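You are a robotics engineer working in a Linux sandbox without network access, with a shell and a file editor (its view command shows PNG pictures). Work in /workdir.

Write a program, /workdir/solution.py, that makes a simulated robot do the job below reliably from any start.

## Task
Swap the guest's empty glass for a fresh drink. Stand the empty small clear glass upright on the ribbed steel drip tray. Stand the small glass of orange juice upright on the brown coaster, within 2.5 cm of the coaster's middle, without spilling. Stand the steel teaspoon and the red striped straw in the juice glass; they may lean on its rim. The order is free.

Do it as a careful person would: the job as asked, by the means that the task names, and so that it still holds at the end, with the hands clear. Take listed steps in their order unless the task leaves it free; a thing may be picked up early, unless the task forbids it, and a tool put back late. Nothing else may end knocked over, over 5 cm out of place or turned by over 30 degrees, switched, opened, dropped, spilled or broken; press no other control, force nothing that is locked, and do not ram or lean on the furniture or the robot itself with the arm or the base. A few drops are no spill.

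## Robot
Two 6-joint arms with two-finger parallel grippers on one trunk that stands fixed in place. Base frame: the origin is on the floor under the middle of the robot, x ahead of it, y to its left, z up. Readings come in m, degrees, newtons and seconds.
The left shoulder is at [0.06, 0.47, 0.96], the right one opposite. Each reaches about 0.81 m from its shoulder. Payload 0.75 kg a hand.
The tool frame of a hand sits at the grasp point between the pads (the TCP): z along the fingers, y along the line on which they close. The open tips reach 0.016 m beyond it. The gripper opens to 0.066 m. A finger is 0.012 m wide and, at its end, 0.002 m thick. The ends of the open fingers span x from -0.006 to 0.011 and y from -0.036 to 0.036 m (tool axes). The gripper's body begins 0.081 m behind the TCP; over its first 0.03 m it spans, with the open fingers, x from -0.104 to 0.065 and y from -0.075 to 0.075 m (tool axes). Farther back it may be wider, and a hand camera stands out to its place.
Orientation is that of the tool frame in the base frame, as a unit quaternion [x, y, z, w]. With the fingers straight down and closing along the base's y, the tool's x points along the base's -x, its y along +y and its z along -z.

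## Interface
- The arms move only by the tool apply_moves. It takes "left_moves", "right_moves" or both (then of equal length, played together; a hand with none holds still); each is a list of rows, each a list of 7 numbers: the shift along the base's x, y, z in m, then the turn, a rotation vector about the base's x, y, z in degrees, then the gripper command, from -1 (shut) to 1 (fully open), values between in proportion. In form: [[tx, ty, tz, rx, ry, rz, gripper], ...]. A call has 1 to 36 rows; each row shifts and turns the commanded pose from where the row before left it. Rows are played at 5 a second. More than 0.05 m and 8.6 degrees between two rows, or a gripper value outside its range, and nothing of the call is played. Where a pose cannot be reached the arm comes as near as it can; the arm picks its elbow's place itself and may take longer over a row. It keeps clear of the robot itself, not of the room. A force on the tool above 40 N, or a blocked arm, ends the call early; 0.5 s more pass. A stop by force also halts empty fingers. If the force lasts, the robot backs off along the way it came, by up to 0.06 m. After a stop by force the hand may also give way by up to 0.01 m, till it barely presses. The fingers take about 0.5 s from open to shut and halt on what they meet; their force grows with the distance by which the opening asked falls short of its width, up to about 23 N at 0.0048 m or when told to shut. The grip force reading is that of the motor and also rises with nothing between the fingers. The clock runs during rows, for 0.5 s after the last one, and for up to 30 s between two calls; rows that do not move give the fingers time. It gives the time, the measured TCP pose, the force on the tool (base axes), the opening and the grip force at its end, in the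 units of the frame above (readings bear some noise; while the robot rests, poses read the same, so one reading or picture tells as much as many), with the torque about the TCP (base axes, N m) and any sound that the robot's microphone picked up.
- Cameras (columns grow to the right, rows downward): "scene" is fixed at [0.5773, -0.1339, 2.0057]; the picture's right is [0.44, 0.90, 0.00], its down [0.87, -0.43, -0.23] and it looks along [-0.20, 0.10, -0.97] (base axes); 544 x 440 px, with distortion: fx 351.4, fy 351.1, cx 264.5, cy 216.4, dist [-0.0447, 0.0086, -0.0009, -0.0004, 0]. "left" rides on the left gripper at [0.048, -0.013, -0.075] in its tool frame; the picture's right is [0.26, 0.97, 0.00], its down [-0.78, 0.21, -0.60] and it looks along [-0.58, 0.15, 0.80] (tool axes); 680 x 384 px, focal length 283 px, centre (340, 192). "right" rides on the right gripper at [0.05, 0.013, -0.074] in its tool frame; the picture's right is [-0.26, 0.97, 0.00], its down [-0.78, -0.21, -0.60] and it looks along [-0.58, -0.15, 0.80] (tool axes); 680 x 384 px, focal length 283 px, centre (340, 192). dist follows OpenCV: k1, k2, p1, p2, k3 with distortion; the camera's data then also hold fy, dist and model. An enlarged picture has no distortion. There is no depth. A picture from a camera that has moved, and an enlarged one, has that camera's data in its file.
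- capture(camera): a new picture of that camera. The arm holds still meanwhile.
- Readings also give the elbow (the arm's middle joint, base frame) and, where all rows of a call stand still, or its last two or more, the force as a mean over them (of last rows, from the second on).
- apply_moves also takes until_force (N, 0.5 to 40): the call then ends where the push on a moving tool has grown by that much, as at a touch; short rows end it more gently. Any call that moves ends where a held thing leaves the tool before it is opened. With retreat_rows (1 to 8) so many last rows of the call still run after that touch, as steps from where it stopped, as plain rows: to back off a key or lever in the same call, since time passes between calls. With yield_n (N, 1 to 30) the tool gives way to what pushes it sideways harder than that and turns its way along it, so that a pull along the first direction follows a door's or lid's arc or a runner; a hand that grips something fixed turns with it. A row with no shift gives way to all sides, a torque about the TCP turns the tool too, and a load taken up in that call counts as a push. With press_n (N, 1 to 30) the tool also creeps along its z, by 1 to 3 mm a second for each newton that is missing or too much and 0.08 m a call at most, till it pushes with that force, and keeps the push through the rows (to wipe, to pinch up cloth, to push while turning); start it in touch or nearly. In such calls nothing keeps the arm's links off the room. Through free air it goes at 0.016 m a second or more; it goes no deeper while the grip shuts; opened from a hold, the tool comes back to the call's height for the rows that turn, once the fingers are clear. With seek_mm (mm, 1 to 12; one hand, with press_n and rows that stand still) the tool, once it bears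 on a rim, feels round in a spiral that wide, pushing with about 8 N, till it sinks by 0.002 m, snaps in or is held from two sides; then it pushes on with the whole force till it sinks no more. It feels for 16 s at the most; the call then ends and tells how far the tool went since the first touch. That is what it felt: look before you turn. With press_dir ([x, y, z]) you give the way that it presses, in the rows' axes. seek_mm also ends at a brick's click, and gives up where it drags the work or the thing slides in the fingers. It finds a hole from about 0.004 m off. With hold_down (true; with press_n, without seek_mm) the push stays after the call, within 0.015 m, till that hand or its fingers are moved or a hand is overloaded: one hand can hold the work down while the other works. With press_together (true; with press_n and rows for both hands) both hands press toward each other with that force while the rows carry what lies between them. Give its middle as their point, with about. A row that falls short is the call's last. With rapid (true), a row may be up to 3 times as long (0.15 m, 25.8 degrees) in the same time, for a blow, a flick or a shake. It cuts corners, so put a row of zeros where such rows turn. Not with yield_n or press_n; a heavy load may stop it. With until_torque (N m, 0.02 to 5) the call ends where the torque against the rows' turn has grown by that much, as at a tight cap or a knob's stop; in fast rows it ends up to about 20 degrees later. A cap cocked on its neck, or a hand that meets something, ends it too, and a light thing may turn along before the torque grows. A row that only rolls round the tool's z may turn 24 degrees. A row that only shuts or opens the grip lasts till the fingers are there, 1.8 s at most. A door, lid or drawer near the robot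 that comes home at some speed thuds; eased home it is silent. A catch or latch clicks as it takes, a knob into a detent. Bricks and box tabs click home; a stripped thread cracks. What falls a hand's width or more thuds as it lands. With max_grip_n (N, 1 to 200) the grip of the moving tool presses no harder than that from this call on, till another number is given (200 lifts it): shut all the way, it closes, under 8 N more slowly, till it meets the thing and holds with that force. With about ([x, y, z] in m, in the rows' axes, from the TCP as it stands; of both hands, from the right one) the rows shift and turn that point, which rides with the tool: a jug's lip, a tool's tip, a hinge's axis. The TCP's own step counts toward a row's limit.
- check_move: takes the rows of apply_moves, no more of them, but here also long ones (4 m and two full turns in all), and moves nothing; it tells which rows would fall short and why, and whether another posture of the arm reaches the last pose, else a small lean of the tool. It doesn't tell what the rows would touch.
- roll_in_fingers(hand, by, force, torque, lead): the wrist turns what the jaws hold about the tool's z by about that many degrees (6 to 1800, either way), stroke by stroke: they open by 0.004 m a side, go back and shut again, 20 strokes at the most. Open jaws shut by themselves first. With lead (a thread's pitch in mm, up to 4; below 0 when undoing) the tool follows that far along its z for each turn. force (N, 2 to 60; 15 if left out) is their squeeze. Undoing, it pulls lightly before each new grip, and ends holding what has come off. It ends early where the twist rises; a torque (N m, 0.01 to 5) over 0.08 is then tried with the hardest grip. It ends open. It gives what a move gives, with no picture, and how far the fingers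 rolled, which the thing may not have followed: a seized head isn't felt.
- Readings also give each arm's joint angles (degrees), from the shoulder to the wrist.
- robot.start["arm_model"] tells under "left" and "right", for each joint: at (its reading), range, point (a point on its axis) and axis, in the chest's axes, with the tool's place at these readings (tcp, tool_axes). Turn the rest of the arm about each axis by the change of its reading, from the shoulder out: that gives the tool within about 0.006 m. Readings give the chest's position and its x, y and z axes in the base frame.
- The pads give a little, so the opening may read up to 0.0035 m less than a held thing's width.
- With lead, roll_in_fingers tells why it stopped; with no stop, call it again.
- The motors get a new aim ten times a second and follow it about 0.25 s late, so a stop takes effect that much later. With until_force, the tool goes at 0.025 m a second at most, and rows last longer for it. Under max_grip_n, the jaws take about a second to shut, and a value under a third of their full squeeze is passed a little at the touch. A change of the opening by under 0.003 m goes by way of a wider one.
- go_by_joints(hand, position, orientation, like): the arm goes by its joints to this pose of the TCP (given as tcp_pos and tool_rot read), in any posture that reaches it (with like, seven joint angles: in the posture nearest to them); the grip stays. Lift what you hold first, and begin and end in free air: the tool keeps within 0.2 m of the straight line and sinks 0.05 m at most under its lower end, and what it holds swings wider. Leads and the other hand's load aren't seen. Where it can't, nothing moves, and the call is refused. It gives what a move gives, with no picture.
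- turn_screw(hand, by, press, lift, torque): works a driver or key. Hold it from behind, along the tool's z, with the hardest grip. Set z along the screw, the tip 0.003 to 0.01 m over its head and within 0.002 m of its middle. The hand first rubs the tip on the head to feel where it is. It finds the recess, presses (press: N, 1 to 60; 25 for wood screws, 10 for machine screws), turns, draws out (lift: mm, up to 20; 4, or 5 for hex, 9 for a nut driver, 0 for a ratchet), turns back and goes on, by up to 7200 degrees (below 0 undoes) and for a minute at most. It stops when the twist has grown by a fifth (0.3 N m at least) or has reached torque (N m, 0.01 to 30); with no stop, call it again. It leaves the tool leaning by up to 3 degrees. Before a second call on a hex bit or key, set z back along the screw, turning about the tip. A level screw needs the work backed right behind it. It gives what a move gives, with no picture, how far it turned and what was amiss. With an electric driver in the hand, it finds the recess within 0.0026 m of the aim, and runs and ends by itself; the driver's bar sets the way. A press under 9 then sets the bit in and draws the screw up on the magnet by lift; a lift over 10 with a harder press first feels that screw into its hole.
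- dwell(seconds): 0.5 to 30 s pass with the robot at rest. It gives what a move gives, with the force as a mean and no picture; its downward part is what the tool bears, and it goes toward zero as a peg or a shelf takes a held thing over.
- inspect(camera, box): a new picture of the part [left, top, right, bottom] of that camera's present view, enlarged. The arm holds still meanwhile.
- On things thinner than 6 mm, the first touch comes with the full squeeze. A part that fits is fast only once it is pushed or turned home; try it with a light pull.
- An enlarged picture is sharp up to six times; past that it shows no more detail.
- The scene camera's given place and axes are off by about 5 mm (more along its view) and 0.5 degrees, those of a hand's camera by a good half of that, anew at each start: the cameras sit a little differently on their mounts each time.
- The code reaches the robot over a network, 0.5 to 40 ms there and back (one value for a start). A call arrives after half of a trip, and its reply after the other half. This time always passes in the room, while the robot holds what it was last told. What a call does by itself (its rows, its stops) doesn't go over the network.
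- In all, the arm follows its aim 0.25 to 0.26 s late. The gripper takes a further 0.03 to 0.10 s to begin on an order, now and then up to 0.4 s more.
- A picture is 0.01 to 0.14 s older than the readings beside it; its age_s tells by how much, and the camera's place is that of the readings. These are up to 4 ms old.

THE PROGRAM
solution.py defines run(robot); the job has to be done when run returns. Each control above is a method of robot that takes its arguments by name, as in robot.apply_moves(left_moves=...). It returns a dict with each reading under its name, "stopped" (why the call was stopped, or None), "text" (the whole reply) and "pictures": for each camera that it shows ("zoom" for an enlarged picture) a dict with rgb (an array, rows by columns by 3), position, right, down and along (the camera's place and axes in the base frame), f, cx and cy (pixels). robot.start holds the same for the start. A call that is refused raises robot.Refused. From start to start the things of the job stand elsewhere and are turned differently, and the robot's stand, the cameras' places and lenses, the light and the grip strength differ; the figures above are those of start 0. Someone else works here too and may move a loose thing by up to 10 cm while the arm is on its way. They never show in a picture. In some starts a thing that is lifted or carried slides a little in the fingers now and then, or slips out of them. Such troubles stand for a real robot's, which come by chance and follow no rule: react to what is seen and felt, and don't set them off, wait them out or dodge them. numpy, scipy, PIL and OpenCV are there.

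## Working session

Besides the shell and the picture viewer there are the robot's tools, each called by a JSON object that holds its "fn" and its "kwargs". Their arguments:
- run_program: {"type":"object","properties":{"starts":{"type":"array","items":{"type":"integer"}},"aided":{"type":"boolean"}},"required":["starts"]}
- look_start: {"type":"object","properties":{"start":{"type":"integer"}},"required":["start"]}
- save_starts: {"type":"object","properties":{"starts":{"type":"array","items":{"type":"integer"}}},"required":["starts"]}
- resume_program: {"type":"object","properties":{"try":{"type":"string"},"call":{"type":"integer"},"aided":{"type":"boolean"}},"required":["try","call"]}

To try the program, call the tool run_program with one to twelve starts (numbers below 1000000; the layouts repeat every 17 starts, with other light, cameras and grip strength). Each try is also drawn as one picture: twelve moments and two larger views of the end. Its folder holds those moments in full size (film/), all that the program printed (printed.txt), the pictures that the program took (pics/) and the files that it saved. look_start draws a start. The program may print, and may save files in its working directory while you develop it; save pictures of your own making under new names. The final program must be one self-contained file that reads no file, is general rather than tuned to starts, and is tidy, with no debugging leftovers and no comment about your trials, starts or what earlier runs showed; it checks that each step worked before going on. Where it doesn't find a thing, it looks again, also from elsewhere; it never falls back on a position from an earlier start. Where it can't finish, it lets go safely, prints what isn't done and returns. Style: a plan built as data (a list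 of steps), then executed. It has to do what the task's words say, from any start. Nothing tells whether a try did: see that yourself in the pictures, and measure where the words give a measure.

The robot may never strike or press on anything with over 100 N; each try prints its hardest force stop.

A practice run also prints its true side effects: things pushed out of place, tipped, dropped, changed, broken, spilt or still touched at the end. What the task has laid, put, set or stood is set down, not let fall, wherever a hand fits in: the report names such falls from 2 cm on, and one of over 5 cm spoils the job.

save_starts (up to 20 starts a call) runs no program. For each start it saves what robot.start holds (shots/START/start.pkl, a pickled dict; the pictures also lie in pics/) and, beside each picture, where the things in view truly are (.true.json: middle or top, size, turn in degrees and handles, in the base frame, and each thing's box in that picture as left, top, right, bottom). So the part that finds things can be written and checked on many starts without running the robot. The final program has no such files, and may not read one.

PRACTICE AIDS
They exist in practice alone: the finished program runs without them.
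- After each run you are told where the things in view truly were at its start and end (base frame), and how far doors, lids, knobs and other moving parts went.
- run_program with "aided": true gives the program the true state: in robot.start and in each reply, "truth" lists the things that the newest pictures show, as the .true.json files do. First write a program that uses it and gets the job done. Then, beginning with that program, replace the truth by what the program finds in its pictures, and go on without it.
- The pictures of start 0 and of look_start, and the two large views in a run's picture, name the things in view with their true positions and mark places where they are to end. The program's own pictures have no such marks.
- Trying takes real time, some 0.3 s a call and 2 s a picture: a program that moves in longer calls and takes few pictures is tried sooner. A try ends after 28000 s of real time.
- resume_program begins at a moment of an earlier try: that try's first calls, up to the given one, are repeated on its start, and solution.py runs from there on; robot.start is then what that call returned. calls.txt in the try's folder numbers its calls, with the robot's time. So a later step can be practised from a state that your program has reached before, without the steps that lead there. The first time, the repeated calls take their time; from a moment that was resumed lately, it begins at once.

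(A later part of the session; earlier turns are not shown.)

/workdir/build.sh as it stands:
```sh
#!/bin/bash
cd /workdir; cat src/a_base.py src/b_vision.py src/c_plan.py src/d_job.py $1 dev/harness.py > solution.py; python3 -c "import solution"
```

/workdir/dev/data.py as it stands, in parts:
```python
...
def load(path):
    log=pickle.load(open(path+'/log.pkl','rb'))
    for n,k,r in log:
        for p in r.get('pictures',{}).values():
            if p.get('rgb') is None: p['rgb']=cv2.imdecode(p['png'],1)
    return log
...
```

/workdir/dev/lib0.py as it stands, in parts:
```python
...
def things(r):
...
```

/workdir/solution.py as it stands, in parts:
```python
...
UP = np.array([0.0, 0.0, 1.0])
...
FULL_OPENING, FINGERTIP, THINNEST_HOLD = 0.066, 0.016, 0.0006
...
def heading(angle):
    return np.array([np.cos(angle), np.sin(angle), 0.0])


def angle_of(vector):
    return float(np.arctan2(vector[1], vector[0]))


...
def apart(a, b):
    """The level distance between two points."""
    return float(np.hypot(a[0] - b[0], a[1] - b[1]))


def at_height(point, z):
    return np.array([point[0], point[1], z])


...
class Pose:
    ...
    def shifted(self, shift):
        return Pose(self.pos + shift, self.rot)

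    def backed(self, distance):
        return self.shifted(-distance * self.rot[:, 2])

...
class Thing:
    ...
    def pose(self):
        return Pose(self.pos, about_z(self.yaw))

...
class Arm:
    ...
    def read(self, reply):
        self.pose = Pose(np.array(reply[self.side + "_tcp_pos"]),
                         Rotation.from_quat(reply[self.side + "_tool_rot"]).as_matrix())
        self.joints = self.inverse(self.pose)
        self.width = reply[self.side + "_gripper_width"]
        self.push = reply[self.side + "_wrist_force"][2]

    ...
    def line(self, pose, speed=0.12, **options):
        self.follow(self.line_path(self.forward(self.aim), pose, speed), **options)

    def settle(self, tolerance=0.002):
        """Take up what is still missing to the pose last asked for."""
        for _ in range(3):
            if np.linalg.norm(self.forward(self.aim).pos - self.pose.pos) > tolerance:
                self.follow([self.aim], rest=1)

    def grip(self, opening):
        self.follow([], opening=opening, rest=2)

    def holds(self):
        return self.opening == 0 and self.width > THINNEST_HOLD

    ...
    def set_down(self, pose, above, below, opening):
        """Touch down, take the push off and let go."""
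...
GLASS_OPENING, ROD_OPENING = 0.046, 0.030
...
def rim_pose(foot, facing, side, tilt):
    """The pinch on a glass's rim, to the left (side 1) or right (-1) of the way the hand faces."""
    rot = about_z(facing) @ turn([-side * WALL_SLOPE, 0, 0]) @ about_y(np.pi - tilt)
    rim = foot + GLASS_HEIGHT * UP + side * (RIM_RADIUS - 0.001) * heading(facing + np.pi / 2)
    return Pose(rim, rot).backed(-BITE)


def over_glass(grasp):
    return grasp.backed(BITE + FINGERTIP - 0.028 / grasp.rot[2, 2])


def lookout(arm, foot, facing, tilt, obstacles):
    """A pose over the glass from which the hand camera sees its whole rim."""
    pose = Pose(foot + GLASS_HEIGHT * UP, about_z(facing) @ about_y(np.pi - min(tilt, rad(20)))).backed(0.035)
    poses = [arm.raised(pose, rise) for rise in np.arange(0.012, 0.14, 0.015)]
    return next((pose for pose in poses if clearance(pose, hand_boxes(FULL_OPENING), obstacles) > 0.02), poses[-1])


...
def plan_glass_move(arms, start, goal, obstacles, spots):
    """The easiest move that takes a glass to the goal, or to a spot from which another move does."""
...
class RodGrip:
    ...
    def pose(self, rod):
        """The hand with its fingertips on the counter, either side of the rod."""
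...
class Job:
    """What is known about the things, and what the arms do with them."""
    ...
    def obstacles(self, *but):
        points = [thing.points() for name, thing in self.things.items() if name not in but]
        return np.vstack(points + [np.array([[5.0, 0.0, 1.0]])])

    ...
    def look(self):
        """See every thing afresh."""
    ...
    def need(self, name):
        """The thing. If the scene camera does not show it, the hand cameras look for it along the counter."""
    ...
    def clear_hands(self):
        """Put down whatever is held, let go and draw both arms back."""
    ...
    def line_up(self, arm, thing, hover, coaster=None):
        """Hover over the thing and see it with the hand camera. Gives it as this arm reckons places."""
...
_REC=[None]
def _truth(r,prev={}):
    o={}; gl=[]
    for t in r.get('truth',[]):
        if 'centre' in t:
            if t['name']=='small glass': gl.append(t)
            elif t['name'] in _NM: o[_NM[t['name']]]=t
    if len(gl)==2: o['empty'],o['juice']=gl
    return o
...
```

```bash
cd /workdir; grep -l "left the tool\|has slipped" runs/*/notes.txt | while read f; do echo $f; grep -B2 -A0 "left the tool\|has slipped" $f | cut -c1-220; done | tail -120
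```

```text
runs/009_start33/notes.txt
[100 115s c10] shut tcp [0.501, -0.077, 0.919] miss [0, 1, 0] w 6.4 | true [0.528, -0.074, 0.907] yaw 1.0 tilt 0 z [0.9, 0.915]
[101 117s c10] lifted tcp [0.501, -0.076, 0.941] miss [1, 2, -6] w 6.4 | true [0.527, -0.072, 0.929] yaw 1.0 tilt 1 z [0.921, 0.938] | mine [0.532, -0.075, 0.93] yaw 2 el 1 footz 0.928
[102 119s c10] TROUBLE the right arm stopped: stopped in row 10 (right hand): the held thing left the tool; the commanded pose is now the measured one | true [0.468, -0.043, 0.908] yaw 5.0 tilt 176 z [0.897, 0.919]
runs/009_start41/notes.txt
[111 135s c9] shut tcp [0.57, -0.199, 0.917] miss [1, 1, 2] w 6.6 | true [0.56, -0.218, 0.907] yaw -124.0 tilt 0 z [0.9, 0.915]
[112 136s c9] lifted tcp [0.571, -0.198, 0.942] miss [2, 1, -5] w 7.9 | true [0.563, -0.213, 0.914] yaw -124.0 tilt 8 z [0.897, 0.931] | mine [0.561, -0.215, 0.932] yaw -121 el -1 footz 0.932
[113 138s c9] TROUBLE the right arm stopped: stopped in row 4 (right hand): the held thing left the tool; the commanded pose is now the measured one | true [0.563, -0.212, 0.907] yaw -124.0 tilt 5 z [0.899, 0.915]
runs/009_start42/notes.txt
[100 121s c10] shut tcp [0.578, -0.2, 0.92] miss [0, 0, 0] w 5.7 | true [0.572, -0.198, 0.907] yaw 142.0 tilt 0 z [0.9, 0.915]
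[101 122s c10] lifted tcp [0.578, -0.199, 0.945] miss [1, -1, -2] w 5.7 | true [0.573, -0.197, 0.933] yaw 142.0 tilt 0 z [0.925, 0.94] | mine [0.577, -0.196, 0.934] yaw 144 el -0 footz 0.934
[102 124s c10] TROUBLE the right arm stopped: stopped in row 9 (right hand): the held thing left the tool; the commanded pose is now the measured one | true [0.608, -0.236, 0.908] yaw 155.0 tilt 176 z [0.897, 0.919]
runs/010_start52/notes.txt
[85 126s c48] shut tcp [0.588, -0.108, 0.914] miss [0, 0, 0] w 4.8 | true [0.596, -0.103, 0.907] yaw -151.0 tilt 2 z [0.899, 0.915]
[86 127s c48] lifted tcp [0.587, -0.107, 0.938] miss [1, 1, -8] w 6.0 | true [0.601, -0.096, 0.907] yaw -149.0 tilt 13 z [0.897, 0.918] | mine [0.587, -0.108, 0.928] yaw -149 el -1 footz 0.929
[87 128s c48] TROUBLE the right arm stopped: stopped in row 4 (right hand): the held thing left the tool; the commanded pose is now the measured one | true [0.603, -0.101, 0.907] yaw -151.0 tilt 13 z [0.897, 0.918]
--
[117 169s c70] shut tcp [0.593, -0.107, 0.915] miss [0, 0, 0] w 4.2 | true [0.603, -0.1, 0.907] yaw -151.0 tilt 10 z [0.897, 0.917]
[118 170s c70] lifted tcp [0.593, -0.107, 0.936] miss [0, 0, -11] w 4.2 | true [0.602, -0.1, 0.928] yaw -151.0 tilt 10 z [0.918, 0.938] | mine [0.593, -0.107, 0.925] yaw -148 el -1 footz 0.926
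[119 172s c70] TROUBLE the right arm stopped: stopped in row 7 (right hand): the held thing left the tool; the commanded pose is now the measured one | true [0.621, -0.09, 0.907] yaw -153.0 tilt 18 z [0.896, 0.919]
runs/010_start61/notes.txt
[229 233s c69] shut tcp [0.639, -0.142, 0.919] miss [0, 0, 0] w 5.3 | true [0.639, -0.142, 0.907] yaw -155.0 tilt 3 z [0.899, 0.915]
[230 234s c69] lifted tcp [0.64, -0.14, 0.945] miss [2, 1, -2] w 5.3 | true [0.639, -0.141, 0.933] yaw -155.0 tilt 3 z [0.925, 0.942] | mine [0.639, -0.141, 0.934] yaw -154 el -1 footz 0.935
[231 237s c69] TROUBLE the right arm stopped: stopped in row 11 (right hand): the held thing left the tool; the commanded pose is now the measured one | true [0.656, -0.222, 0.912] yaw 144.0 tilt 173 z [0.897, 0.927]
runs/012_start68/notes.txt
[111 168s c61] shut tcp [0.448, -0.045, 0.923] miss [-1, -1, 0] w 6.8 | true [0.45, -0.076, 0.908] yaw -92.0 tilt 8 z [0.898, 0.917]
[112 169s c61] lifted tcp [0.449, -0.044, 0.952] miss [0, 0, 4] w 6.8 | true [0.451, -0.076, 0.936] yaw -92.0 tilt 8 z [0.925, 0.946] | mine [0.45, -0.074, 0.941] yaw -90 el -2 footz 0.943
[113 171s c62] TROUBLE the left arm stopped: stopped in row 9 (left hand): the held thing left the tool; the commanded pose is now the measured one | true [0.45, -0.051, 0.907] yaw -91.0 tilt 13 z [0.897, 0.918]
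--
[181 293s c107] shut tcp [0.629, -0.234, 0.92] miss [0, 0, 1] w 4.6 | true [0.681, -0.28, 0.903] yaw 138.0 tilt 8 z [0.9, 0.906]
[182 294s c107] lifted tcp [0.63, -0.231, 0.953] miss [2, 3, 6] w 4.6 | true [0.682, -0.277, 0.935] yaw 138.0 tilt 9 z [0.931, 0.94] | mine [0.683, -0.27, 0.936] yaw -38 el 1 footz 0.934
[184 305s c107] TROUBLE the right arm stopped: stopped in row 14 (right hand): the held thing left the tool; the commanded pose is now the measured one | true [0.547, 0.117, 1.005] yaw -47.0 tilt 131 z [0.938, 1.072]
runs/012_start72/notes.txt
[88 140s c59] shut tcp [0.542, -0.143, 0.915] miss [-1, 0, 0] w 5.4 | true [0.542, -0.142, 0.908] yaw 138.0 tilt 1 z [0.9, 0.915]
[89 141s c59] lifted tcp [0.544, -0.142, 0.94] miss [0, 1, -7] w 5.4 | true [0.543, -0.141, 0.933] yaw 138.0 tilt 0 z [0.925, 0.94] | mine [0.544, -0.141, 0.93] yaw 140 el -2 footz 0.932
[90 143s c59] TROUBLE the right arm stopped: stopped in row 8 (right hand): the held thing left the tool; the commanded pose is now the measured one | true [0.564, -0.19, 0.907] yaw 132.0 tilt 13 z [0.897, 0.918]
--
[157 250s c96] shut tcp [0.442, -0.077, 0.921] miss [-4, -3, 0] w 6.2 | true [0.453, -0.1, 0.908] yaw -69.0 tilt 3 z [0.9, 0.916]
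[158 251s c96] lifted tcp [0.447, -0.073, 0.947] miss [2, 1, 0] w 6.4 | true [0.458, -0.095, 0.932] yaw -69.0 tilt 4 z [0.922, 0.942] | mine [0.458, -0.099, 0.934] yaw -66 el 2 footz 0.932
[159 253s c96] TROUBLE the left arm stopped: stopped in row 9 (left hand): the held thing left the tool; the commanded pose is now the measured one | true [0.436, -0.043, 0.907] yaw -57.0 tilt 13 z [0.897, 0.918]
runs/013_start79/notes.txt
[51 91s c45] shut tcp [0.612, 0.12, 0.974] miss [0, 1, 1] w 8.0 | true [0.598, 0.094, 0.945] yaw 13.0 tilt 5 z [0.898, 0.992]
[52 93s c45] lifted tcp [0.609, 0.122, 0.994] miss [1, -1, -15] w 7.9 | true [0.595, 0.096, 0.964] yaw 12.0 tilt 4 z [0.917, 1.01]
[53 95s c45] TROUBLE the left arm stopped: stopped in row 11 (left hand): the held thing left the tool; the commanded pose is now the measured one | true [0.588, 0.141, 0.943] yaw 33.0 tilt 0 z [0.9, 0.985]
runs/013_start80/notes.txt
[92 151s c62] shut tcp [0.552, -0.15, 0.918] miss [-1, 0, 0] w 6.6 | true [0.527, -0.143, 0.907] yaw 163.0 tilt 4 z [0.899, 0.915]
[93 152s c62] lifted tcp [0.553, -0.15, 0.938] miss [-1, 1, -8] w 6.6 | true [0.528, -0.143, 0.929] yaw 163.0 tilt 5 z [0.919, 0.938] | mine [0.534, -0.144, 0.929] yaw 162 el 3 footz 0.926
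[94 155s c62] TROUBLE the right arm stopped: stopped in row 10 (right hand): the held thing left the tool; the commanded pose is now the measured one | true [0.591, -0.187, 0.907] yaw 164.0 tilt 13 z [0.897, 0.918]
runs/014_start105/notes.txt
[120 188s c78] shut tcp [0.408, 0.014, 0.916] miss [0, 1, -1] w 6.8 | true [0.441, 0.005, 0.907] yaw 0.0 tilt 0 z [0.9, 0.914]
[121 189s c78] lifted tcp [0.408, 0.012, 0.939] miss [0, 0, -8] w 6.8 | true [0.442, 0.004, 0.93] yaw 1.0 tilt 1 z [0.922, 0.938] | mine [0.445, 0.01, 0.927] yaw -4 el 1 footz 0.926
[122 191s c78] TROUBLE the left arm stopped: stopped in row 8 (left hand): the held thing left the tool; the commanded pose is now the measured one | true [0.433, 0.007, 0.907] yaw -1.0 tilt 13 z [0.897, 0.918]
runs/014_start99/notes.txt
[98 157s c61] shut tcp [0.439, -0.326, 0.919] miss [1, -1, 0] w 7.1 | true [0.473, -0.323, 0.907] yaw 7.0 tilt 0 z [0.9, 0.915]
[99 158s c61] lifted tcp [0.438, -0.325, 0.947] miss [-1, 0, 0] w 7.1 | true [0.471, -0.321, 0.935] yaw 7.0 tilt 1 z [0.927, 0.943] | mine [0.468, -0.32, 0.935] yaw 10 el 1 footz 0.934
[100 160s c61] TROUBLE the right arm stopped: stopped in row 8 (right hand): the held thing left the tool; the commanded pose is now the measured one | true [0.451, -0.324, 0.907] yaw 10.0 tilt 18 z [0.896, 0.919]
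runs/015_start108/notes.txt
[63 97s c43] under way tcp [0.495, 0.122, 1.018] miss [1, -1, 3] w 10.3 | true [0.489, 0.108, 0.957] yaw -95.0 tilt 28 z [0.894, 1.02]
[63 97s c43] carried tcp [0.495, 0.122, 1.018] miss [1, -1, 3] w 10.3 | true [0.489, 0.108, 0.957] yaw -95.0 tilt 28 z [0.894, 1.02]
[65 99s c43] TROUBLE the left arm stopped: stopped in row 2 (left hand): the held thing left the tool; the commanded pose is now the measured one | true [0.04, -0.567, 0.039] yaw 23.0 tilt 89 z [-0.016, 0.093]
```

```bash
cd /workdir; cat > /tmp/p.py <<'E'
import pickle,sys
import numpy as np
for d,a,b in (('015_start108',59,66),('013_start79',51,56)):
    L=pickle.load(open(f'runs/{d}/log.pkl','rb'))
    print(d)
    for i in range(a,b):
        n,k,r=L[i]
        rows=k.get('left_moves') or k.get('right_moves') or []
        print(i,n,len(rows),[np.round(x,4).tolist() for x in rows][:4])
        print('   ',{kk:r[kk] for kk in r if kk in('time','left_tcp_pos','left_gripper_width','left_grip_force','left_wrist_force','stopped','sound','sounds')})
        print('   ',[l for l in r['text'].split('\n') if 'sound' in l or 'heard' in l or 'thud' in l])
        print('   ',[(t['centre'],t['tilt'],t['foot_top_z']) for t in r.get('truth',[]) if t['name']=='small glass' and 'centre' in t])
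print(L[53][2]['text'][:1500])
E
python3 /tmp/p.py
```

```text
015_start108
59 apply_moves 2 [[0.0, 0.0, 0.0, 0.0, 0.0, 0.0, -1.0], [0.0, 0.0, 0.0, 0.0, 0.0, 0.0, -1.0]]
    {'stopped': None, 'time': 91.6, 'left_tcp_pos': [0.4491, -0.03, 0.9816], 'left_wrist_force': [-14.3, 19.9, -0.3], 'left_gripper_width': 0.004, 'left_grip_force': 32.5}
    []
    [([0.493, 0.354, 0.954], 0, [0.911, 0.996]), ([0.423, -0.063, 0.945], 5, [0.898, 0.992])]
60 apply_moves 5 [[0.0001, 0.0019, 0.0224, -1.2157, -0.7186, 0.091, -1.0], [0.0003, 0.002, 0.0101, -0.1751, -0.1357, -0.0793, -1.0], [0.0005, 0.0021, 0.0086, 0.0031, -0.0068, -0.0925, -1.0], [0.0004, 0.0019, 0.0076, 0.0028, -0.006, -0.0818, -1.0]]
    {'stopped': None, 'time': 93.3, 'left_tcp_pos': [0.4507, -0.024, 1.0013], 'left_wrist_force': [1.0, -1.8, -11.8], 'left_gripper_width': 0.004, 'left_grip_force': 32.8}
    []
    [([0.493, 0.354, 0.954], 0, [0.911, 0.996]), ([0.424, -0.056, 0.964], 5, [0.917, 1.012])]
61 apply_moves 4 [[-0.0008, 0.0018, 0.0037, -0.4822, -0.2614, 0.058, -1.0], [0.003, 0.0103, -0.0001, 0.0237, -0.0443, -0.476, -1.0], [0.0037, 0.0125, -0.0001, 0.0185, -0.0416, -0.5604, -1.0], [0.0042, 0.0144, -0.0001, 0.0225, -0.048, -0.6432, -1.0]]
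    {'stopped': None, 'time': 94.6, 'left_tcp_pos': [0.4616, 0.0143, 1.0127], 'left_wrist_force': [16.9, -20.1, 1.0], 'left_gripper_width': 0.004, 'left_grip_force': 33.1}
    []
    [([0.493, 0.354, 0.954], 0, [0.911, 0.996]), ([0.436, -0.018, 0.976], 5, [0.929, 1.023])]
62 apply_moves 4 [[0.0049, 0.0156, 0.0013, -0.1415, -0.064, -0.8864, -1.0], [0.0048, 0.0164, -0.0001, 0.029, -0.0571, -0.7318, -1.0], [0.0048, 0.0163, -0.0001, 0.0309, -0.0568, -0.7317, -1.0], [0.0046, 0.0157, -0.0001, 0.0313, -0.0541, -0.7015, -1.0]]
    {'stopped': None, 'time': 96.0, 'left_tcp_pos': [0.4818, 0.0775, 1.0174], 'left_wrist_force': [16.2, -15.2, -0.1], 'left_gripper_width': 0.004, 'left_grip_force': 32.5}
    []
    [([0.493, 0.354, 0.954], 0, [0.911, 0.996]), ([0.455, 0.047, 0.981], 5, [0.934, 1.029])]
63 apply_moves 4 [[0.0037, 0.0148, -0.0019, 0.2913, -0.3168, -0.4545, -1.0], [0.0036, 0.0125, -0.0001, 0.0421, -0.0229, -0.5654, -1.0], [0.0025, 0.0104, -0.0004, 0.1243, 0.1163, -0.5088, -1.0], [0.0017, 0.0079, -0.0004, 0.1144, 0.1347, -0.4052, -1.0]]
    {'stopped': None, 'time': 97.3, 'left_tcp_pos': [0.4952, 0.1224, 1.0182], 'left_wrist_force': [16.1, -10.9, 0.3], 'left_gripper_width': 0.0103, 'left_grip_force': 0.9}
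    []
    [([0.493, 0.354, 0.954], 0, [0.911, 0.996]), ([0.489, 0.108, 0.957], 28, [0.894, 1.02])]
64 apply_moves 1 [[0.001, -0.0018, -0.0294, 1.1111, 1.1351, -0.0629, -1.0]]
    {'stopped': None, 'time': 98.0, 'left_tcp_pos': [0.4938, 0.1236, 1.0092], 'left_wrist_force': [4.5, -3.0, 5.1], 'left_gripper_width': 0.0003, 'left_grip_force': 25.7}
    []
    [([0.493, 0.354, 0.954], 0, [0.911, 0.996]), ([0.295, 0.017, 0.79], 176, [0.744, 0.836])]
65 apply_moves 2 [[0.0015, -0.0029, 0.0024, 0.5444, -0.2814, -0.3525, -1.0], [0.0, 0.0, 0.0, 0.0, 0.0, 0.0, -1.0]]
    {'stopped': 'stopped in row 2 (left hand): the held thing left the tool; the commanded pose is now the measured one', 'time': 98.9, 'left_tcp_pos': [0.4932, 0.122, 1.0095], 'left_wrist_force': [7.6, -6.0, 5.2], 'left_gripper_width': 0.0003, 'left_grip_force': 25.3}
    ['heard: thud, thud, thud']
    [([0.493, 0.354, 0.954], 0, [0.911, 0.996]), ([0.04, -0.567, 0.039], 89, [-0.016, 0.093])]
013_start79
51 apply_moves 2 [[0.0, 0.0, 0.0, 0.0, 0.0, 0.0, -1.0], [0.0, 0.0, 0.0, 0.0, 0.0, 0.0, -1.0]]
    {'stopped': None, 'time': 90.8, 'left_tcp_pos': [0.6118, 0.1204, 0.9745], 'left_wrist_force': [-9.4, 4.8, 1.9], 'left_gripper_width': 0.008, 'left_grip_force': 32.7}
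    []
    [([0.608, 0.428, 0.954], 0, [0.911, 0.996]), ([0.598, 0.094, 0.945], 5, [0.898, 0.992])]
52 apply_moves 5 [[-0.0006, 0.0002, 0.0049, 0.2315, 0.4824, -0.1041, -1.0], [-0.0015, 0.0015, 0.0283, -1.0057, -1.4841, -0.242, -1.0], [-0.0011, 0.0013, 0.0089, 0.0097, -0.0065, -0.2722, -1.0], [-0.0009, 0.0012, 0.0079, 0.0087, -0.0058, -0.2406, -1.0]]
    {'stopped': None, 'time': 92.6, 'left_tcp_pos': [0.6089, 0.1225, 0.9938], 'left_wrist_force': [1.8, -1.0, -10.3], 'left_gripper_width': 0.0079, 'left_grip_force': 32.6}
    []
    [([0.608, 0.428, 0.954], 0, [0.911, 0.996]), ([0.595, 0.096, 0.964], 4, [0.917, 1.01])]
53 apply_moves 18 [[-0.0005, 0.0008, 0.0103, -0.4324, -0.5998, -0.0722, -1.0], [-0.0058, 0.0066, -0.006, 0.3353, 0.3806, -1.3667, -1.0], [-0.0052, 0.0069, -0.0001, 0.0605, -0.0463, -1.5275, -1.0], [-0.0059, 0.0079, -0.0001, 0.0704, -0.0528, -1.7443, -1.0]]
    {'stopped': 'stopped in row 11 (left hand): the held thing left the tool; the commanded pose is now the measured one', 'time': 95.2, 'left_tcp_pos': [0.5597, 0.1892, 1.0216], 'left_wrist_force': [-11.6, 8.0, -1.6], 'left_gripper_width': 0.0, 'left_grip_force': 25.8}
    []
    [([0.608, 0.428, 0.954], 0, [0.911, 0.996]), ([0.588, 0.141, 0.943], 0, [0.9, 0.985])]
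54 apply_moves 2 [[0.0, 0.0, 0.0, 0.0, 0.0, 0.0, -0.0909], [0.0, 0.0, 0.0, 0.0, 0.0, 0.0, -0.0909]]
    {'stopped': None, 'time': 96.4, 'left_tcp_pos': [0.5608, 0.1878, 1.0218], 'left_wrist_force': [-12.3, 7.5, -1.5], 'left_gripper_width': 0.0299, 'left_grip_force': 0.1}
    []
    [([0.608, 0.428, 0.954], 0, [0.911, 0.996]), ([0.588, 0.141, 0.943], 0, [0.9, 0.985])]
55 apply_moves 19 [[0.0005, 0.001, 0.0176, -0.5931, -1.0288, 0.0859, -0.0909], [0.0014, 0.0428, -0.0015, 1.8291, 3.1145, 3.3774, -0.0909], [-0.0002, 0.0281, 0.0037, 0.8357, 1.6751, 2.3977, -0.0909], [-0.0002, 0.0281, 0.0037, 0.8357, 1.6751, 2.3977, -0.0909]]
    {'stopped': None, 'time': 100.7, 'left_tcp_pos': [0.2671, 0.6418, 1.1246], 'left_wrist_force': [10.2, 6.8, 7.3], 'left_gripper_width': 0.0299, 'left_grip_force': 0.0}
    []
    [([0.608, 0.428, 0.954], 0, [0.911, 0.996]), ([0.588, 0.141, 0.943], 0, [0.9, 0.985])]
time: 95.2
left_tcp_pos: [0.5597, 0.1892, 1.0216]
left_tool_rot: [0.226, 0.895, -0.162, 0.35]
left_wrist_force: [-11.6, 8.0, -1.6]
left_ft_torque: [0.07, 0.36, -0.1]
left_gripper_width: 0.0
left_grip_force: 25.8
left_joint angles: [26.2, 16.4, 0.0, 86.8, 16.7, 33.3, -12.6]
left_elbow: [0.1852, 0.4054, 1.2332]
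right_tcp_pos: [0.2643, -0.6434, 1.1287]
right_tool_rot: [0.344, 0.939, 0.008, 0.006]
right_wrist_force: [-0.9, -0.1, -1.1]
right_ft_torque: [0.1, 0.15, -0.04]
right_gripper_width: 0.0661
right_grip_force: 0.2
right_joint angles: [-41.1, -16.1, 0.0, 93.8, 1.1, 102.0, -0.7]
right_elbow: [0.0398, -0.4537, 1.2666]
left joints allow a turn about the tool's z of: [160.0, -180.0]
chest position: [0.0001, -0.0001, 0.9602]
chest axes: [[1.0, 0.0001, 0.0], [-0.0001, 1.0, 0.0], [0.0, 0.0, 1.0]]
stopped in row 11 (left hand): the held thing left the tool; the commanded pose is now the measured one
```

```bash
cd /workdir; cat dev/carry.py; python3 dev/carry.py 015; python3 dev/carry.py 014; python3 -c "import mujoco" ; pip list 2>/dev/null | head -40
```

```text
import re,sys,glob
import numpy as np
rows=[]
for run in sys.argv[1:]:
    for d in sorted(glob.glob(f'runs/{run}_start*')):
        try: L=open(d+'/notes.txt').read().splitlines()
        except: continue
        cur={}
        for l in L:
            m=re.search(r'\] glass (\w+) (\w+) side (-?\d) tilt (\d+)',l)
            if m: cur={'what':m.groups()}
            m=re.search(r'\] (before shut|shut|lifted|carried|open) tcp \[([^\]]*)\] miss \[([^\]]*)\].*true \[([^\]]*)\].*tilt (\d+) z \[([^,]*),',l)
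            if m and 'what' in cur:
                cur[m.group(1)]=(eval(m.group(2)),eval(m.group(3)),int(m.group(5)),float(m.group(6)))
                if m.group(1)=='open' or (m.group(1)=='carried' and False):
                    if 'carried' in cur and 'lifted' in cur:
                        b,li,c,o=cur['before shut'],cur['lifted'],cur['carried'],cur['open']
                        print(d[5:],*cur['what'],f"grip z {b[0][2]:.3f} (foot {b[3]:.3f}) | lifted +{1000*(li[0][2]-b[0][2]):.0f} miss {li[1][2]} foot {1000*(li[3]-.9):.0f} t{li[2]} | carried +{1000*(c[0][2]-b[0][2]):.0f} miss {c[1][2]} foot {1000*(c[3]-.9):.0f} t{c[2]} | ends on {1000*(o[3]-.9):.0f}  reach {b[0][0]:.2f},{b[0][1]:.2f}->{c[0][0]:.2f},{c[0][1]:.2f}")
                    cur={}
015_start107 empty left 1 36 grip z 0.984 (foot 0.906) | lifted +22 miss -9 foot 27 t10 | carried +33 miss 2 foot 36 t10 | ends on 11  reach 0.49,0.00->0.63,0.25
015_start107 juice right 1 28 grip z 0.975 (foot 0.900) | lifted +24 miss -9 foot 17 t5 | carried +39 miss 6 foot 34 t5 | ends on 6  reach 0.55,-0.13->0.42,0.01
015_start108 empty left 1 10 grip z 0.986 (foot 0.906) | lifted +24 miss -8 foot 29 t1 | carried +33 miss 1 foot 37 t1 | ends on 11  reach 0.48,0.13->0.51,0.39
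015_start109 empty left 1 20 grip z 0.984 (foot 0.906) | lifted +26 miss -8 foot 31 t3 | carried +36 miss 2 foot 41 t3 | ends on 11  reach 0.43,0.05->0.43,0.23
015_start109 juice right 1 28 grip z 0.984 (foot 0.900) | lifted +28 miss -4 foot 27 t1 | carried +30 miss -2 foot 30 t1 | ends on 6  reach 0.37,-0.13->0.37,0.04
015_start110 empty left 1 20 grip z 0.981 (foot 0.906) | lifted +27 miss -6 foot 31 t3 | carried +35 miss 2 foot 38 t4 | ends on 11  reach 0.43,0.02->0.48,0.34
015_start110 juice right 1 20 grip z 0.977 (foot 0.900) | lifted +29 miss -5 foot 28 t1 | carried +33 miss -1 foot 33 t2 | ends on 6  reach 0.37,-0.20->0.38,0.02
015_start111 empty left 1 10 grip z 0.984 (foot 0.906) | lifted +28 miss -5 foot 35 t1 | carried +32 miss 0 foot 38 t1 | ends on 11  reach 0.43,0.21->0.57,0.44
015_start111 juice left 1 28 grip z 0.974 (foot 0.900) | lifted +21 miss -13 foot 18 t2 | carried +36 miss 3 foot 35 t1 | ends on 6  reach 0.56,0.13->0.44,0.20
015_start113 empty left 1 20 grip z 0.978 (foot 0.906) | lifted +31 miss -3 foot 34 t7 | carried +33 miss -1 foot 36 t8 | ends on 11  reach 0.48,0.28->0.63,0.48
015_start113 juice left 1 36 grip z 0.973 (foot 0.900) | lifted +21 miss -13 foot 18 t4 | carried +39 miss 6 foot 39 t6 | ends on 6  reach 0.61,0.12->0.48,0.28
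015_start114 empty left 1 10 grip z 0.980 (foot 0.906) | lifted +28 miss -6 foot 29 t3 | carried +34 miss 0 foot 35 t3 | ends on 11  reach 0.40,0.16->0.53,0.32
015_start114 juice right 1 36 grip z 0.978 (foot 0.900) | lifted +17 miss -10 foot 14 t2 | carried +32 miss 5 foot 32 t2 | ends on 0  reach 0.48,-0.00->0.40,0.06
015_start114 juice left 1 20 grip z 0.976 (foot 0.900) | lifted +23 miss -11 foot 20 t2 | carried +36 miss 3 foot 32 t2 | ends on 6  reach 0.45,0.08->0.40,0.17
015_start115 empty left 1 36 grip z 0.985 (foot 0.906) | lifted +23 miss -10 foot 26 t4 | carried +35 miss 2 foot 36 t4 | ends on 11  reach 0.48,-0.01->0.47,0.16
015_start115 juice right -1 28 grip z 0.978 (foot 0.900) | lifted +28 miss -6 foot 18 t3 | carried +35 miss 0 foot 26 t4 | ends on 6  reach 0.57,-0.16->0.49,-0.07
015_start116 empty left 1 28 grip z 0.987 (foot 0.906) | lifted +23 miss -11 foot 27 t2 | carried +34 miss 1 foot 39 t2 | ends on 11  reach 0.43,-0.01->0.55,0.28
015_start116 juice right 1 20 grip z 0.974 (foot 0.900) | lifted +27 miss -9 foot 25 t1 | carried +37 miss 2 foot 35 t1 | ends on 6  reach 0.50,-0.10->0.38,-0.00
015_start117 empty left 1 36 grip z 0.986 (foot 0.906) | lifted +23 miss -10 foot 28 t9 | carried +36 miss 3 foot 40 t10 | ends on 11  reach 0.49,0.01->0.48,0.22
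015_start117 juice right -1 36 grip z 0.979 (foot 0.900) | lifted +24 miss -9 foot 22 t2 | carried +33 miss 0 foot 29 t2 | ends on 6  reach 0.53,-0.16->0.50,-0.03
015_start118 empty left 1 10 grip z 0.981 (foot 0.906) | lifted +30 miss -3 foot 34 t3 | carried +33 miss 0 foot 38 t4 | ends on 11  reach 0.48,0.17->0.56,0.48
015_start118 juice left -1 20 grip z 0.978 (foot 0.900) | lifted +21 miss -11 foot 20 t1 | carried +33 miss 1 foot 31 t2 | ends on 6  reach 0.40,0.00->0.44,0.11
015_start98 empty left 1 36 grip z 0.987 (foot 0.906) | lifted +22 miss -11 foot 27 t1 | carried +35 miss 1 foot 38 t2 | ends on 11  reach 0.48,-0.01->0.49,0.16
015_start98 juice right 1 28 grip z 0.979 (foot 0.900) | lifted +30 miss -4 foot 31 t1 | carried +41 miss 6 foot 41 t1 | ends on 6  reach 0.53,-0.11->0.44,-0.02
014_start100 empty left -1 36 grip z 0.986 (foot 0.906) | lifted +22 miss -10 foot 27 t3 | carried +33 miss 0 foot 36 t4 | ends on 11  reach 0.43,-0.04->0.47,0.17
014_start100 juice right 1 36 grip z 0.979 (foot 0.900) | lifted +23 miss -10 foot 22 t4 | carried +33 miss -1 foot 32 t4 | ends on 6  reach 0.49,-0.11->0.44,0.02
014_start101 empty left 1 10 grip z 0.982 (foot 0.906) | lifted +25 miss -8 foot 30 t2 | carried +34 miss 0 foot 39 t1 | ends on 11  reach 0.49,0.16->0.55,0.47
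014_start101 juice left 1 20 grip z 0.978 (foot 0.900) | lifted +28 miss -7 foot 26 t4 | carried +37 miss 2 foot 33 t5 | ends on 6  reach 0.45,0.04->0.49,0.16
014_start102 empty left 1 20 grip z 0.986 (foot 0.906) | lifted +23 miss -11 foot 29 t2 | carried +35 miss 1 foot 42 t3 | ends on 11  reach 0.52,0.17->0.43,0.38
014_start102 juice left 1 28 grip z 0.982 (foot 0.900) | lifted +21 miss -12 foot 21 t3 | carried +33 miss 0 foot 33 t4 | ends on 6  reach 0.49,0.05->0.52,0.16
014_start103 empty left 1 28 grip z 0.986 (foot 0.906) | lifted +27 miss -5 foot 33 t3 | carried +32 miss -1 foot 39 t3 | ends on 11  reach 0.48,0.18->0.63,0.32
014_start103 juice left 1 44 grip z 0.981 (foot 0.900) | lifted +20 miss -13 foot 14 t6 | carried +34 miss 0 foot 23 t5 | ends on 6  reach 0.46,-0.03->0.49,0.17
014_start104 empty left 1 10 grip z 0.992 (foot 0.906) | lifted +30 miss -3 foot 36 t2 | carried +32 miss -1 foot 38 t2 | ends on 11  reach 0.47,0.28->0.56,0.50
014_start104 juice left 1 28 grip z 0.987 (foot 0.900) | lifted +23 miss -10 foot 23 t2 | carried +35 miss 2 foot 35 t5 | ends on 6  reach 0.52,0.11->0.47,0.28
014_start105 empty left 1 10 grip z 0.980 (foot 0.906) | lifted +31 miss -3 foot 35 t3 | carried +34 miss 0 foot 38 t3 | ends on 11  reach 0.43,0.30->0.46,0.53
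014_start105 juice left 1 10 grip z 0.977 (foot 0.900) | lifted +26 miss -7 foot 26 t2 | carried +34 miss 1 foot 35 t0 | ends on 6  reach 0.42,0.19->0.43,0.30
014_start106 empty left 1 10 grip z 0.978 (foot 0.906) | lifted +28 miss -5 foot 32 t1 | carried +35 miss 2 foot 34 t2 | ends on 11  reach 0.48,0.18->0.54,0.39
014_start106 juice left -1 28 grip z 0.977 (foot 0.900) | lifted +23 miss -12 foot 22 t3 | carried +32 miss -2 foot 31 t4 | ends on 6  reach 0.39,-0.04->0.44,0.12
014_start112 empty left 1 36 grip z 0.984 (foot 0.906) | lifted +24 miss -10 foot 26 t10 | carried +34 miss 1 foot 35 t10 | ends on 11  reach 0.60,0.17->0.60,0.46
014_start112 juice right 1 36 grip z 0.981 (foot 0.900) | lifted +23 miss -5 foot 21 t1 | carried +27 miss -1 foot 26 t1 | ends on 0  reach 0.45,-0.06->0.45,0.02
014_start112 juice left 1 36 grip z 0.978 (foot 0.900) | lifted +28 miss -6 foot 25 t9 | carried +39 miss 5 foot 35 t9 | ends on 6  reach 0.51,0.03->0.61,0.16
014_start96 empty left 1 20 grip z 0.985 (foot 0.906) | lifted +29 miss -3 foot 23 t5 | carried +32 miss 0 foot 25 t5 | ends on 11  reach 0.48,0.28->0.60,0.48
014_start96 juice left 1 44 grip z 0.980 (foot 0.900) | lifted +21 miss -14 foot 18 t6 | carried +36 miss 1 foot 37 t8 | ends on 6  reach 0.60,0.12->0.49,0.27
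014_start96 juice left 1 10 grip z 0.984 (foot 0.906) | lifted +21 miss -6 foot 27 t3 | carried +25 miss -2 foot 31 t2 | ends on 6  reach 0.49,0.27->0.48,0.28
014_start97 empty left 1 10 grip z 0.987 (foot 0.906) | lifted +30 miss -3 foot 32 t3 | carried +33 miss 0 foot 35 t3 | ends on 11  reach 0.40,0.16->0.53,0.32
014_start97 juice left 1 36 grip z 0.978 (foot 0.900) | lifted +16 miss -18 foot 14 t3 | carried +40 miss 6 foot 37 t2 | ends on 6  reach 0.52,0.00->0.41,0.16
014_start98 empty left 1 36 grip z 0.987 (foot 0.906) | lifted +22 miss -11 foot 27 t2 | carried +35 miss 2 foot 39 t3 | ends on 11  reach 0.48,-0.01->0.50,0.16
014_start99 empty left 1 28 grip z 0.982 (foot 0.906) | lifted +24 miss -10 foot 28 t7 | carried +34 miss 0 foot 38 t8 | ends on 11  reach 0.43,-0.00->0.53,0.27
014_start99 juice right 1 20 grip z 0.972 (foot 0.900) | lifted +32 miss -3 foot 31 t1 | carried +34 miss -1 foot 33 t1 | ends on 6  reach 0.50,-0.10->0.39,-0.01
```

```bash
cd /workdir; cat > dev/drop.py <<'E'
def run(robot):
    global BITE
    job=Job(robot); job.clear_hands(); job.look()
    rng=np.random.default_rng(int(abs(robot.start['left_tcp_pos'][0])*1e4+robot.start['pictures']['scene']['f']*100))
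    def T(name):
        t=_truth(_REC[0].last).get(name); return (np.array(t['centre']),t['tilt'],t['foot_top_z'][0]) if t else (np.zeros(3),-1,0)
    for name in ('juice','empty'):
      home=job.things[name].pos.copy()
      for k in range(7 if name=='juice' else 3):
        BITE=rng.choice([0.009,0.018]); h=rng.choice([0.014,0.022,0.032]); dur=rng.choice([1,2])
        try:
            glass=job.need(name); obstacles=job.obstacles(name)
            other=job.things['empty' if name=='juice' else 'juice'].pos
            way=heading(angle_of(glass.pos-other)); way[0]=max(way[0],0)
            goal=glass.pos+0.04*way/np.linalg.norm(way) if apart(glass.pos,home)<0.025 else home
            move=plan_glass_move(job.arms,glass.pos,goal,obstacles,[]); arm=move.arm
            if move.cost==np.inf: break
            seen=job.line_up(arm,glass,lambda thing: lookout(arm,thing.pos,move.facing_from,move.tilt,obstacles))
            grasp=rim_pose(seen.pos,move.facing_from,move.side,move.tilt)
            arm.line(over_glass(grasp),speed=0.06,opening=GLASS_OPENING,rest=1)
            arm.line(grasp,speed=0.06); arm.settle(); c0=T(name); arm.grip(0.0); w=arm.width
            up=grasp.shifted(h*UP); arm.line(up,speed=0.04); arm.settle(); c1=T(name)
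            d=at_height(goal-glass.pos,0); d=d/np.linalg.norm(d)*0.011
            g=2*(w+0.0063)/FULL_OPENING-1
            rows=[[*map(float,d),0,0,0,float(g) if 1<=i<1+dur else -1.0] for i in range(5)]
            r=robot.apply_moves(**{arm.side+'_moves':rows}); arm.read(r); c2=T(name); w2=arm.width
            arm.command,arm.aim,arm.trend=arm.pose,arm.joints,np.zeros(6)
            st=r['stopped']
            try:
                if arm.holds() and not st: arm.set_down(arm.pose.shifted(-h*UP),above=h,below=0.02,opening=0.04)
                else: arm.grip(0.04)
                arm.line(arm.pose.backed(0.04),speed=0.06,free=False)
            except Trouble as e: print(e)
            job.clear_hands(); job.look(); c3=T(name)
            open('drop.txt','a').write(f"{name} bite {BITE*1e3:.0f} dur {dur} tilt {np.degrees(move.tilt):.0f} w {w*1e3:.1f} h {h*1e3:.0f} foot {(c1[2]-c0[2])*1e3:.0f} t{c1[1]} | after: w {w2*1e3:.1f} {'STOP' if st else 'go'} tilt {c2[1]} foot {(c2[2]-c0[2])*1e3:.0f} moved {apart(c2[0],c1[0])*1e3:.0f} | end tilt {c3[1]} z {c3[2]:.3f}\n")
            if c3[1]>30 or c3[2]<.88: break
        except Trouble as e:
            open('drop.txt','a').write(f"{name} trouble {e}\n"); job.clear_hands(); job.look()
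E
cp solution.py /tmp/solution_015.py; cp -r src /tmp/src_015; ./build.sh dev/drop.py
```

```text
(no output)
```

{"fn": "run_program", "kwargs": {"starts": [108,101,102,105,106,109,110,111], "aided": true}}

```text
start 108: the program ran to its end; ended at 198 s after 227 calls; force stops 0; side effects: small glass tipped; spilled 89 ml or g; something was spilt; picture: runs/016_start108/film.png
truly, at the start (base frame, m): small glass middle [0.46, 0.093, 0.949], turned -90.0 degrees; steel drip tray middle [0.487, 0.337, 0.905], turned -114.0 degrees; small glass middle [0.416, -0.064, 0.943], turned -106.0 degrees; coaster middle [0.46, 0.093, 0.903], turned -90.0 degrees; teaspoon middle [0.517, -0.194, 0.907], turned 34.0 degrees; small glass top [0.416, -0.064, 0.908], turned -106.0 degrees; paper straw middle [0.511, -0.33, 0.903], turned 24.0 degrees
truly, at the end (base frame, m): small glass middle [0.48, 0.119, 0.943], turned -64.0 degrees; steel drip tray middle [0.487, 0.337, 0.905], turned -114.0 degrees; small glass middle [0.487, -0.155, 0.934], turned -128.0 degrees; coaster middle [0.433, 0.056, 0.903], turned -91.0 degrees; teaspoon middle [0.519, -0.198, 0.907], turned 39.0 degrees; small glass top [0.461, -0.133, 0.93], turned -128.0 degrees; paper straw middle [0.511, -0.33, 0.903], turned 24.0 degrees

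start 101: the program ran to its end; ended at 227 s after 216 calls; force stops 0; side effects: small glass tipped; spilled 65 ml or g; something was spilt; picture: runs/016_start101/film.png
truly, at the start (base frame, m): small glass middle [0.46, 0.135, 0.949], turned -90.0 degrees; steel drip tray middle [0.547, 0.433, 0.905], turned -178.0 degrees; small glass middle [0.426, 0.012, 0.943], turned 52.0 degrees; coaster middle [0.46, 0.135, 0.903], turned -90.0 degrees; teaspoon middle [0.528, -0.073, 0.907], turned 1.0 degrees; small glass top [0.426, 0.012, 0.908], turned 52.0 degrees; paper straw middle [0.508, -0.354, 0.903], turned -138.0 degrees
truly, at the end (base frame, m): small glass middle [0.49, 0.245, 0.943], turned -84.0 degrees; steel drip tray middle [0.547, 0.433, 0.905], turned -178.0 degrees; small glass middle [0.502, -0.068, 0.94], turned 73.0 degrees; coaster middle [0.461, 0.134, 0.903], turned -90.0 degrees; teaspoon middle [0.529, -0.074, 0.907], turned 2.0 degrees; small glass top [0.477, -0.047, 0.928], turned 73.0 degrees; paper straw middle [0.508, -0.354, 0.903], turned -138.0 degrees

start 102: the program ran to its end; ended at 177 s after 172 calls; force stops 0; side effects: small glass tipped; spilled 89 ml or g; something was spilt; picture: runs/016_start102/film.png
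truly, at the start (base frame, m): small glass middle [0.499, 0.14, 0.949], turned -90.0 degrees; steel drip tray middle [0.404, 0.347, 0.905], turned -178.0 degrees; small glass middle [0.466, 0.025, 0.943], turned -66.0 degrees; coaster middle [0.499, 0.14, 0.903], turned -90.0 degrees; teaspoon middle [0.51, -0.19, 0.907], turned -96.0 degrees; small glass top [0.466, 0.025, 0.908], turned -66.0 degrees; paper straw middle [0.68, -0.281, 0.903], turned 139.0 degrees
truly, at the end (base frame, m): small glass middle [0.47, 0.136, 0.949], turned -155.0 degrees; steel drip tray middle [0.404, 0.347, 0.905], turned -178.0 degrees; small glass middle [0.543, 0.043, 0.934], turned -64.0 degrees; coaster middle [0.499, 0.139, 0.903], turned -90.0 degrees; teaspoon middle [0.51, -0.19, 0.907], turned -96.0 degrees; small glass top [0.514, 0.025, 0.93], turned -64.0 degrees; paper straw middle [0.68, -0.281, 0.903], turned 139.0 degrees

start 105: the program ran to its end; ended at 205 s after 211 calls; force stops 0; side effects: small glass tipped; spilled 89 ml or g; something was spilt; picture: runs/016_start105/film.png
truly, at the start (base frame, m): small glass middle [0.41, 0.264, 0.949], turned -90.0 degrees; steel drip tray middle [0.449, 0.495, 0.905], turned 136.0 degrees; small glass middle [0.395, 0.162, 0.943], turned -106.0 degrees; coaster middle [0.41, 0.264, 0.903], turned -90.0 degrees; teaspoon middle [0.472, -0.003, 0.907], turned 37.0 degrees; small glass top [0.395, 0.162, 0.908], turned -106.0 degrees; paper straw middle [0.495, -0.137, 0.903], turned -5.0 degrees
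truly, at the end (base frame, m): small glass middle [0.436, 0.316, 0.947], turned -84.0 degrees; steel drip tray middle [0.449, 0.495, 0.905], turned 136.0 degrees; small glass middle [0.438, 0.163, 0.934], turned -73.0 degrees; coaster middle [0.411, 0.262, 0.903], turned -90.0 degrees; teaspoon middle [0.472, -0.003, 0.907], turned 37.0 degrees; small glass top [0.407, 0.148, 0.93], turned -73.0 degrees; paper straw middle [0.495, -0.137, 0.903], turned -5.0 degrees

start 106: the program ran to its end; ended at 326 s after 333 calls; force stops 0; side effects: spilled 6 ml or g; something was spilt; picture: runs/016_start106/film.png
truly, at the start (base frame, m): small glass middle [0.46, 0.156, 0.949], turned -90.0 degrees; steel drip tray middle [0.525, 0.368, 0.905], turned 153.0 degrees; small glass middle [0.418, -0.017, 0.943], turned -60.0 degrees; coaster middle [0.46, 0.156, 0.903], turned -90.0 degrees; teaspoon middle [0.544, -0.14, 0.907], turned 137.0 degrees; small glass top [0.418, -0.017, 0.908], turned -60.0 degrees; paper straw middle [0.557, -0.302, 0.903], turned -44.0 degrees
truly, at the end (base frame, m): small glass middle [0.477, 0.213, 0.947], turned -88.0 degrees; steel drip tray middle [0.525, 0.368, 0.905], turned 153.0 degrees; small glass middle [0.421, -0.059, 0.943], turned -37.0 degrees; coaster middle [0.46, 0.156, 0.903], turned -90.0 degrees; teaspoon middle [0.544, -0.14, 0.907], turned 137.0 degrees; small glass top [0.421, -0.059, 0.908], turned -37.0 degrees; paper straw middle [0.557, -0.302, 0.903], turned -44.0 degrees

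start 109: the program ran to its end; ended at 283 s after 261 calls; force stops 0; side effects: small glass tipped; something was spilt; picture: runs/016_start109/film.png
truly, at the start (base frame, m): small glass middle [0.41, 0.021, 0.949], turned -90.0 degrees; steel drip tray middle [0.429, 0.212, 0.905], turned 2.0 degrees; small glass middle [0.391, -0.158, 0.943], turned -67.0 degrees; coaster middle [0.41, 0.021, 0.903], turned -90.0 degrees; teaspoon middle [0.56, -0.218, 0.907], turned -123.0 degrees; small glass top [0.391, -0.158, 0.908], turned -67.0 degrees; paper straw middle [0.541, -0.324, 0.903], turned 173.0 degrees
truly, at the end (base frame, m): small glass middle [0.379, -0.086, 0.934], turned -34.0 degrees; steel drip tray middle [0.429, 0.212, 0.905], turned 2.0 degrees; small glass middle [0.377, -0.202, 0.943], turned -65.0 degrees; coaster middle [0.409, 0.019, 0.903], turned -91.0 degrees; teaspoon middle [0.56, -0.218, 0.907], turned -123.0 degrees; small glass top [0.377, -0.202, 0.908], turned -65.0 degrees; paper straw middle [0.541, -0.324, 0.903], turned 173.0 degrees

start 110: the program ran to its end; ended at 288 s after 288 calls; force stops 0; side effects: small glass tipped; spilled 89 ml or g; something was spilt; picture: runs/016_start110/film.png
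truly, at the start (base frame, m): small glass middle [0.41, -0.003, 0.949], turned -90.0 degrees; steel drip tray middle [0.464, 0.318, 0.905], turned 148.0 degrees; small glass middle [0.387, -0.23, 0.943], turned 146.0 degrees; coaster middle [0.41, -0.003, 0.903], turned -90.0 degrees; teaspoon middle [0.573, -0.197, 0.907], turned 140.0 degrees; small glass top [0.387, -0.23, 0.908], turned 146.0 degrees; paper straw middle [0.569, -0.413, 0.903], turned -14.0 degrees
truly, at the end (base frame, m): small glass middle [0.425, 0.041, 0.949], turned -55.0 degrees; steel drip tray middle [0.464, 0.318, 0.905], turned 148.0 degrees; small glass middle [0.351, -0.197, 0.934], turned -163.0 degrees; coaster middle [0.415, -0.001, 0.903], turned -90.0 degrees; teaspoon middle [0.573, -0.197, 0.907], turned 140.0 degrees; small glass top [0.365, -0.229, 0.93], turned -163.0 degrees; paper straw middle [0.569, -0.413, 0.903], turned -14.0 degrees

start 111: the program ran to its end; ended at 106 s after 100 calls; force stops 0; side effects: small glass tipped; small glass tipped; spilled 89 ml or g; small glass was dropped, not set down; something was spilt; picture: runs/016_start111/film.png
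truly, at the start (base frame, m): small glass middle [0.41, 0.178, 0.949], turned -90.0 degrees; steel drip tray middle [0.574, 0.415, 0.905], turned 147.0 degrees; small glass middle [0.54, 0.093, 0.943], turned -54.0 degrees; coaster middle [0.41, 0.178, 0.903], turned -90.0 degrees; teaspoon middle [0.514, -0.061, 0.907], turned -42.0 degrees; small glass top [0.54, 0.093, 0.908], turned -54.0 degrees; paper straw middle [0.504, -0.187, 0.903], turned 6.0 degrees
truly, at the end (base frame, m): small glass middle [0.423, 0.083, 0.934], turned -129.0 degrees; steel drip tray middle [0.574, 0.415, 0.905], turned 147.0 degrees; small glass middle [0.559, 0.008, 0.934], turned -1.0 degrees; coaster middle [0.41, 0.178, 0.903], turned -90.0 degrees; teaspoon middle [0.513, -0.063, 0.907], turned -42.0 degrees; small glass top [0.553, 0.042, 0.93], turned -1.0 degrees; paper straw middle [0.503, -0.218, 0.903], turned -14.0 degrees
```

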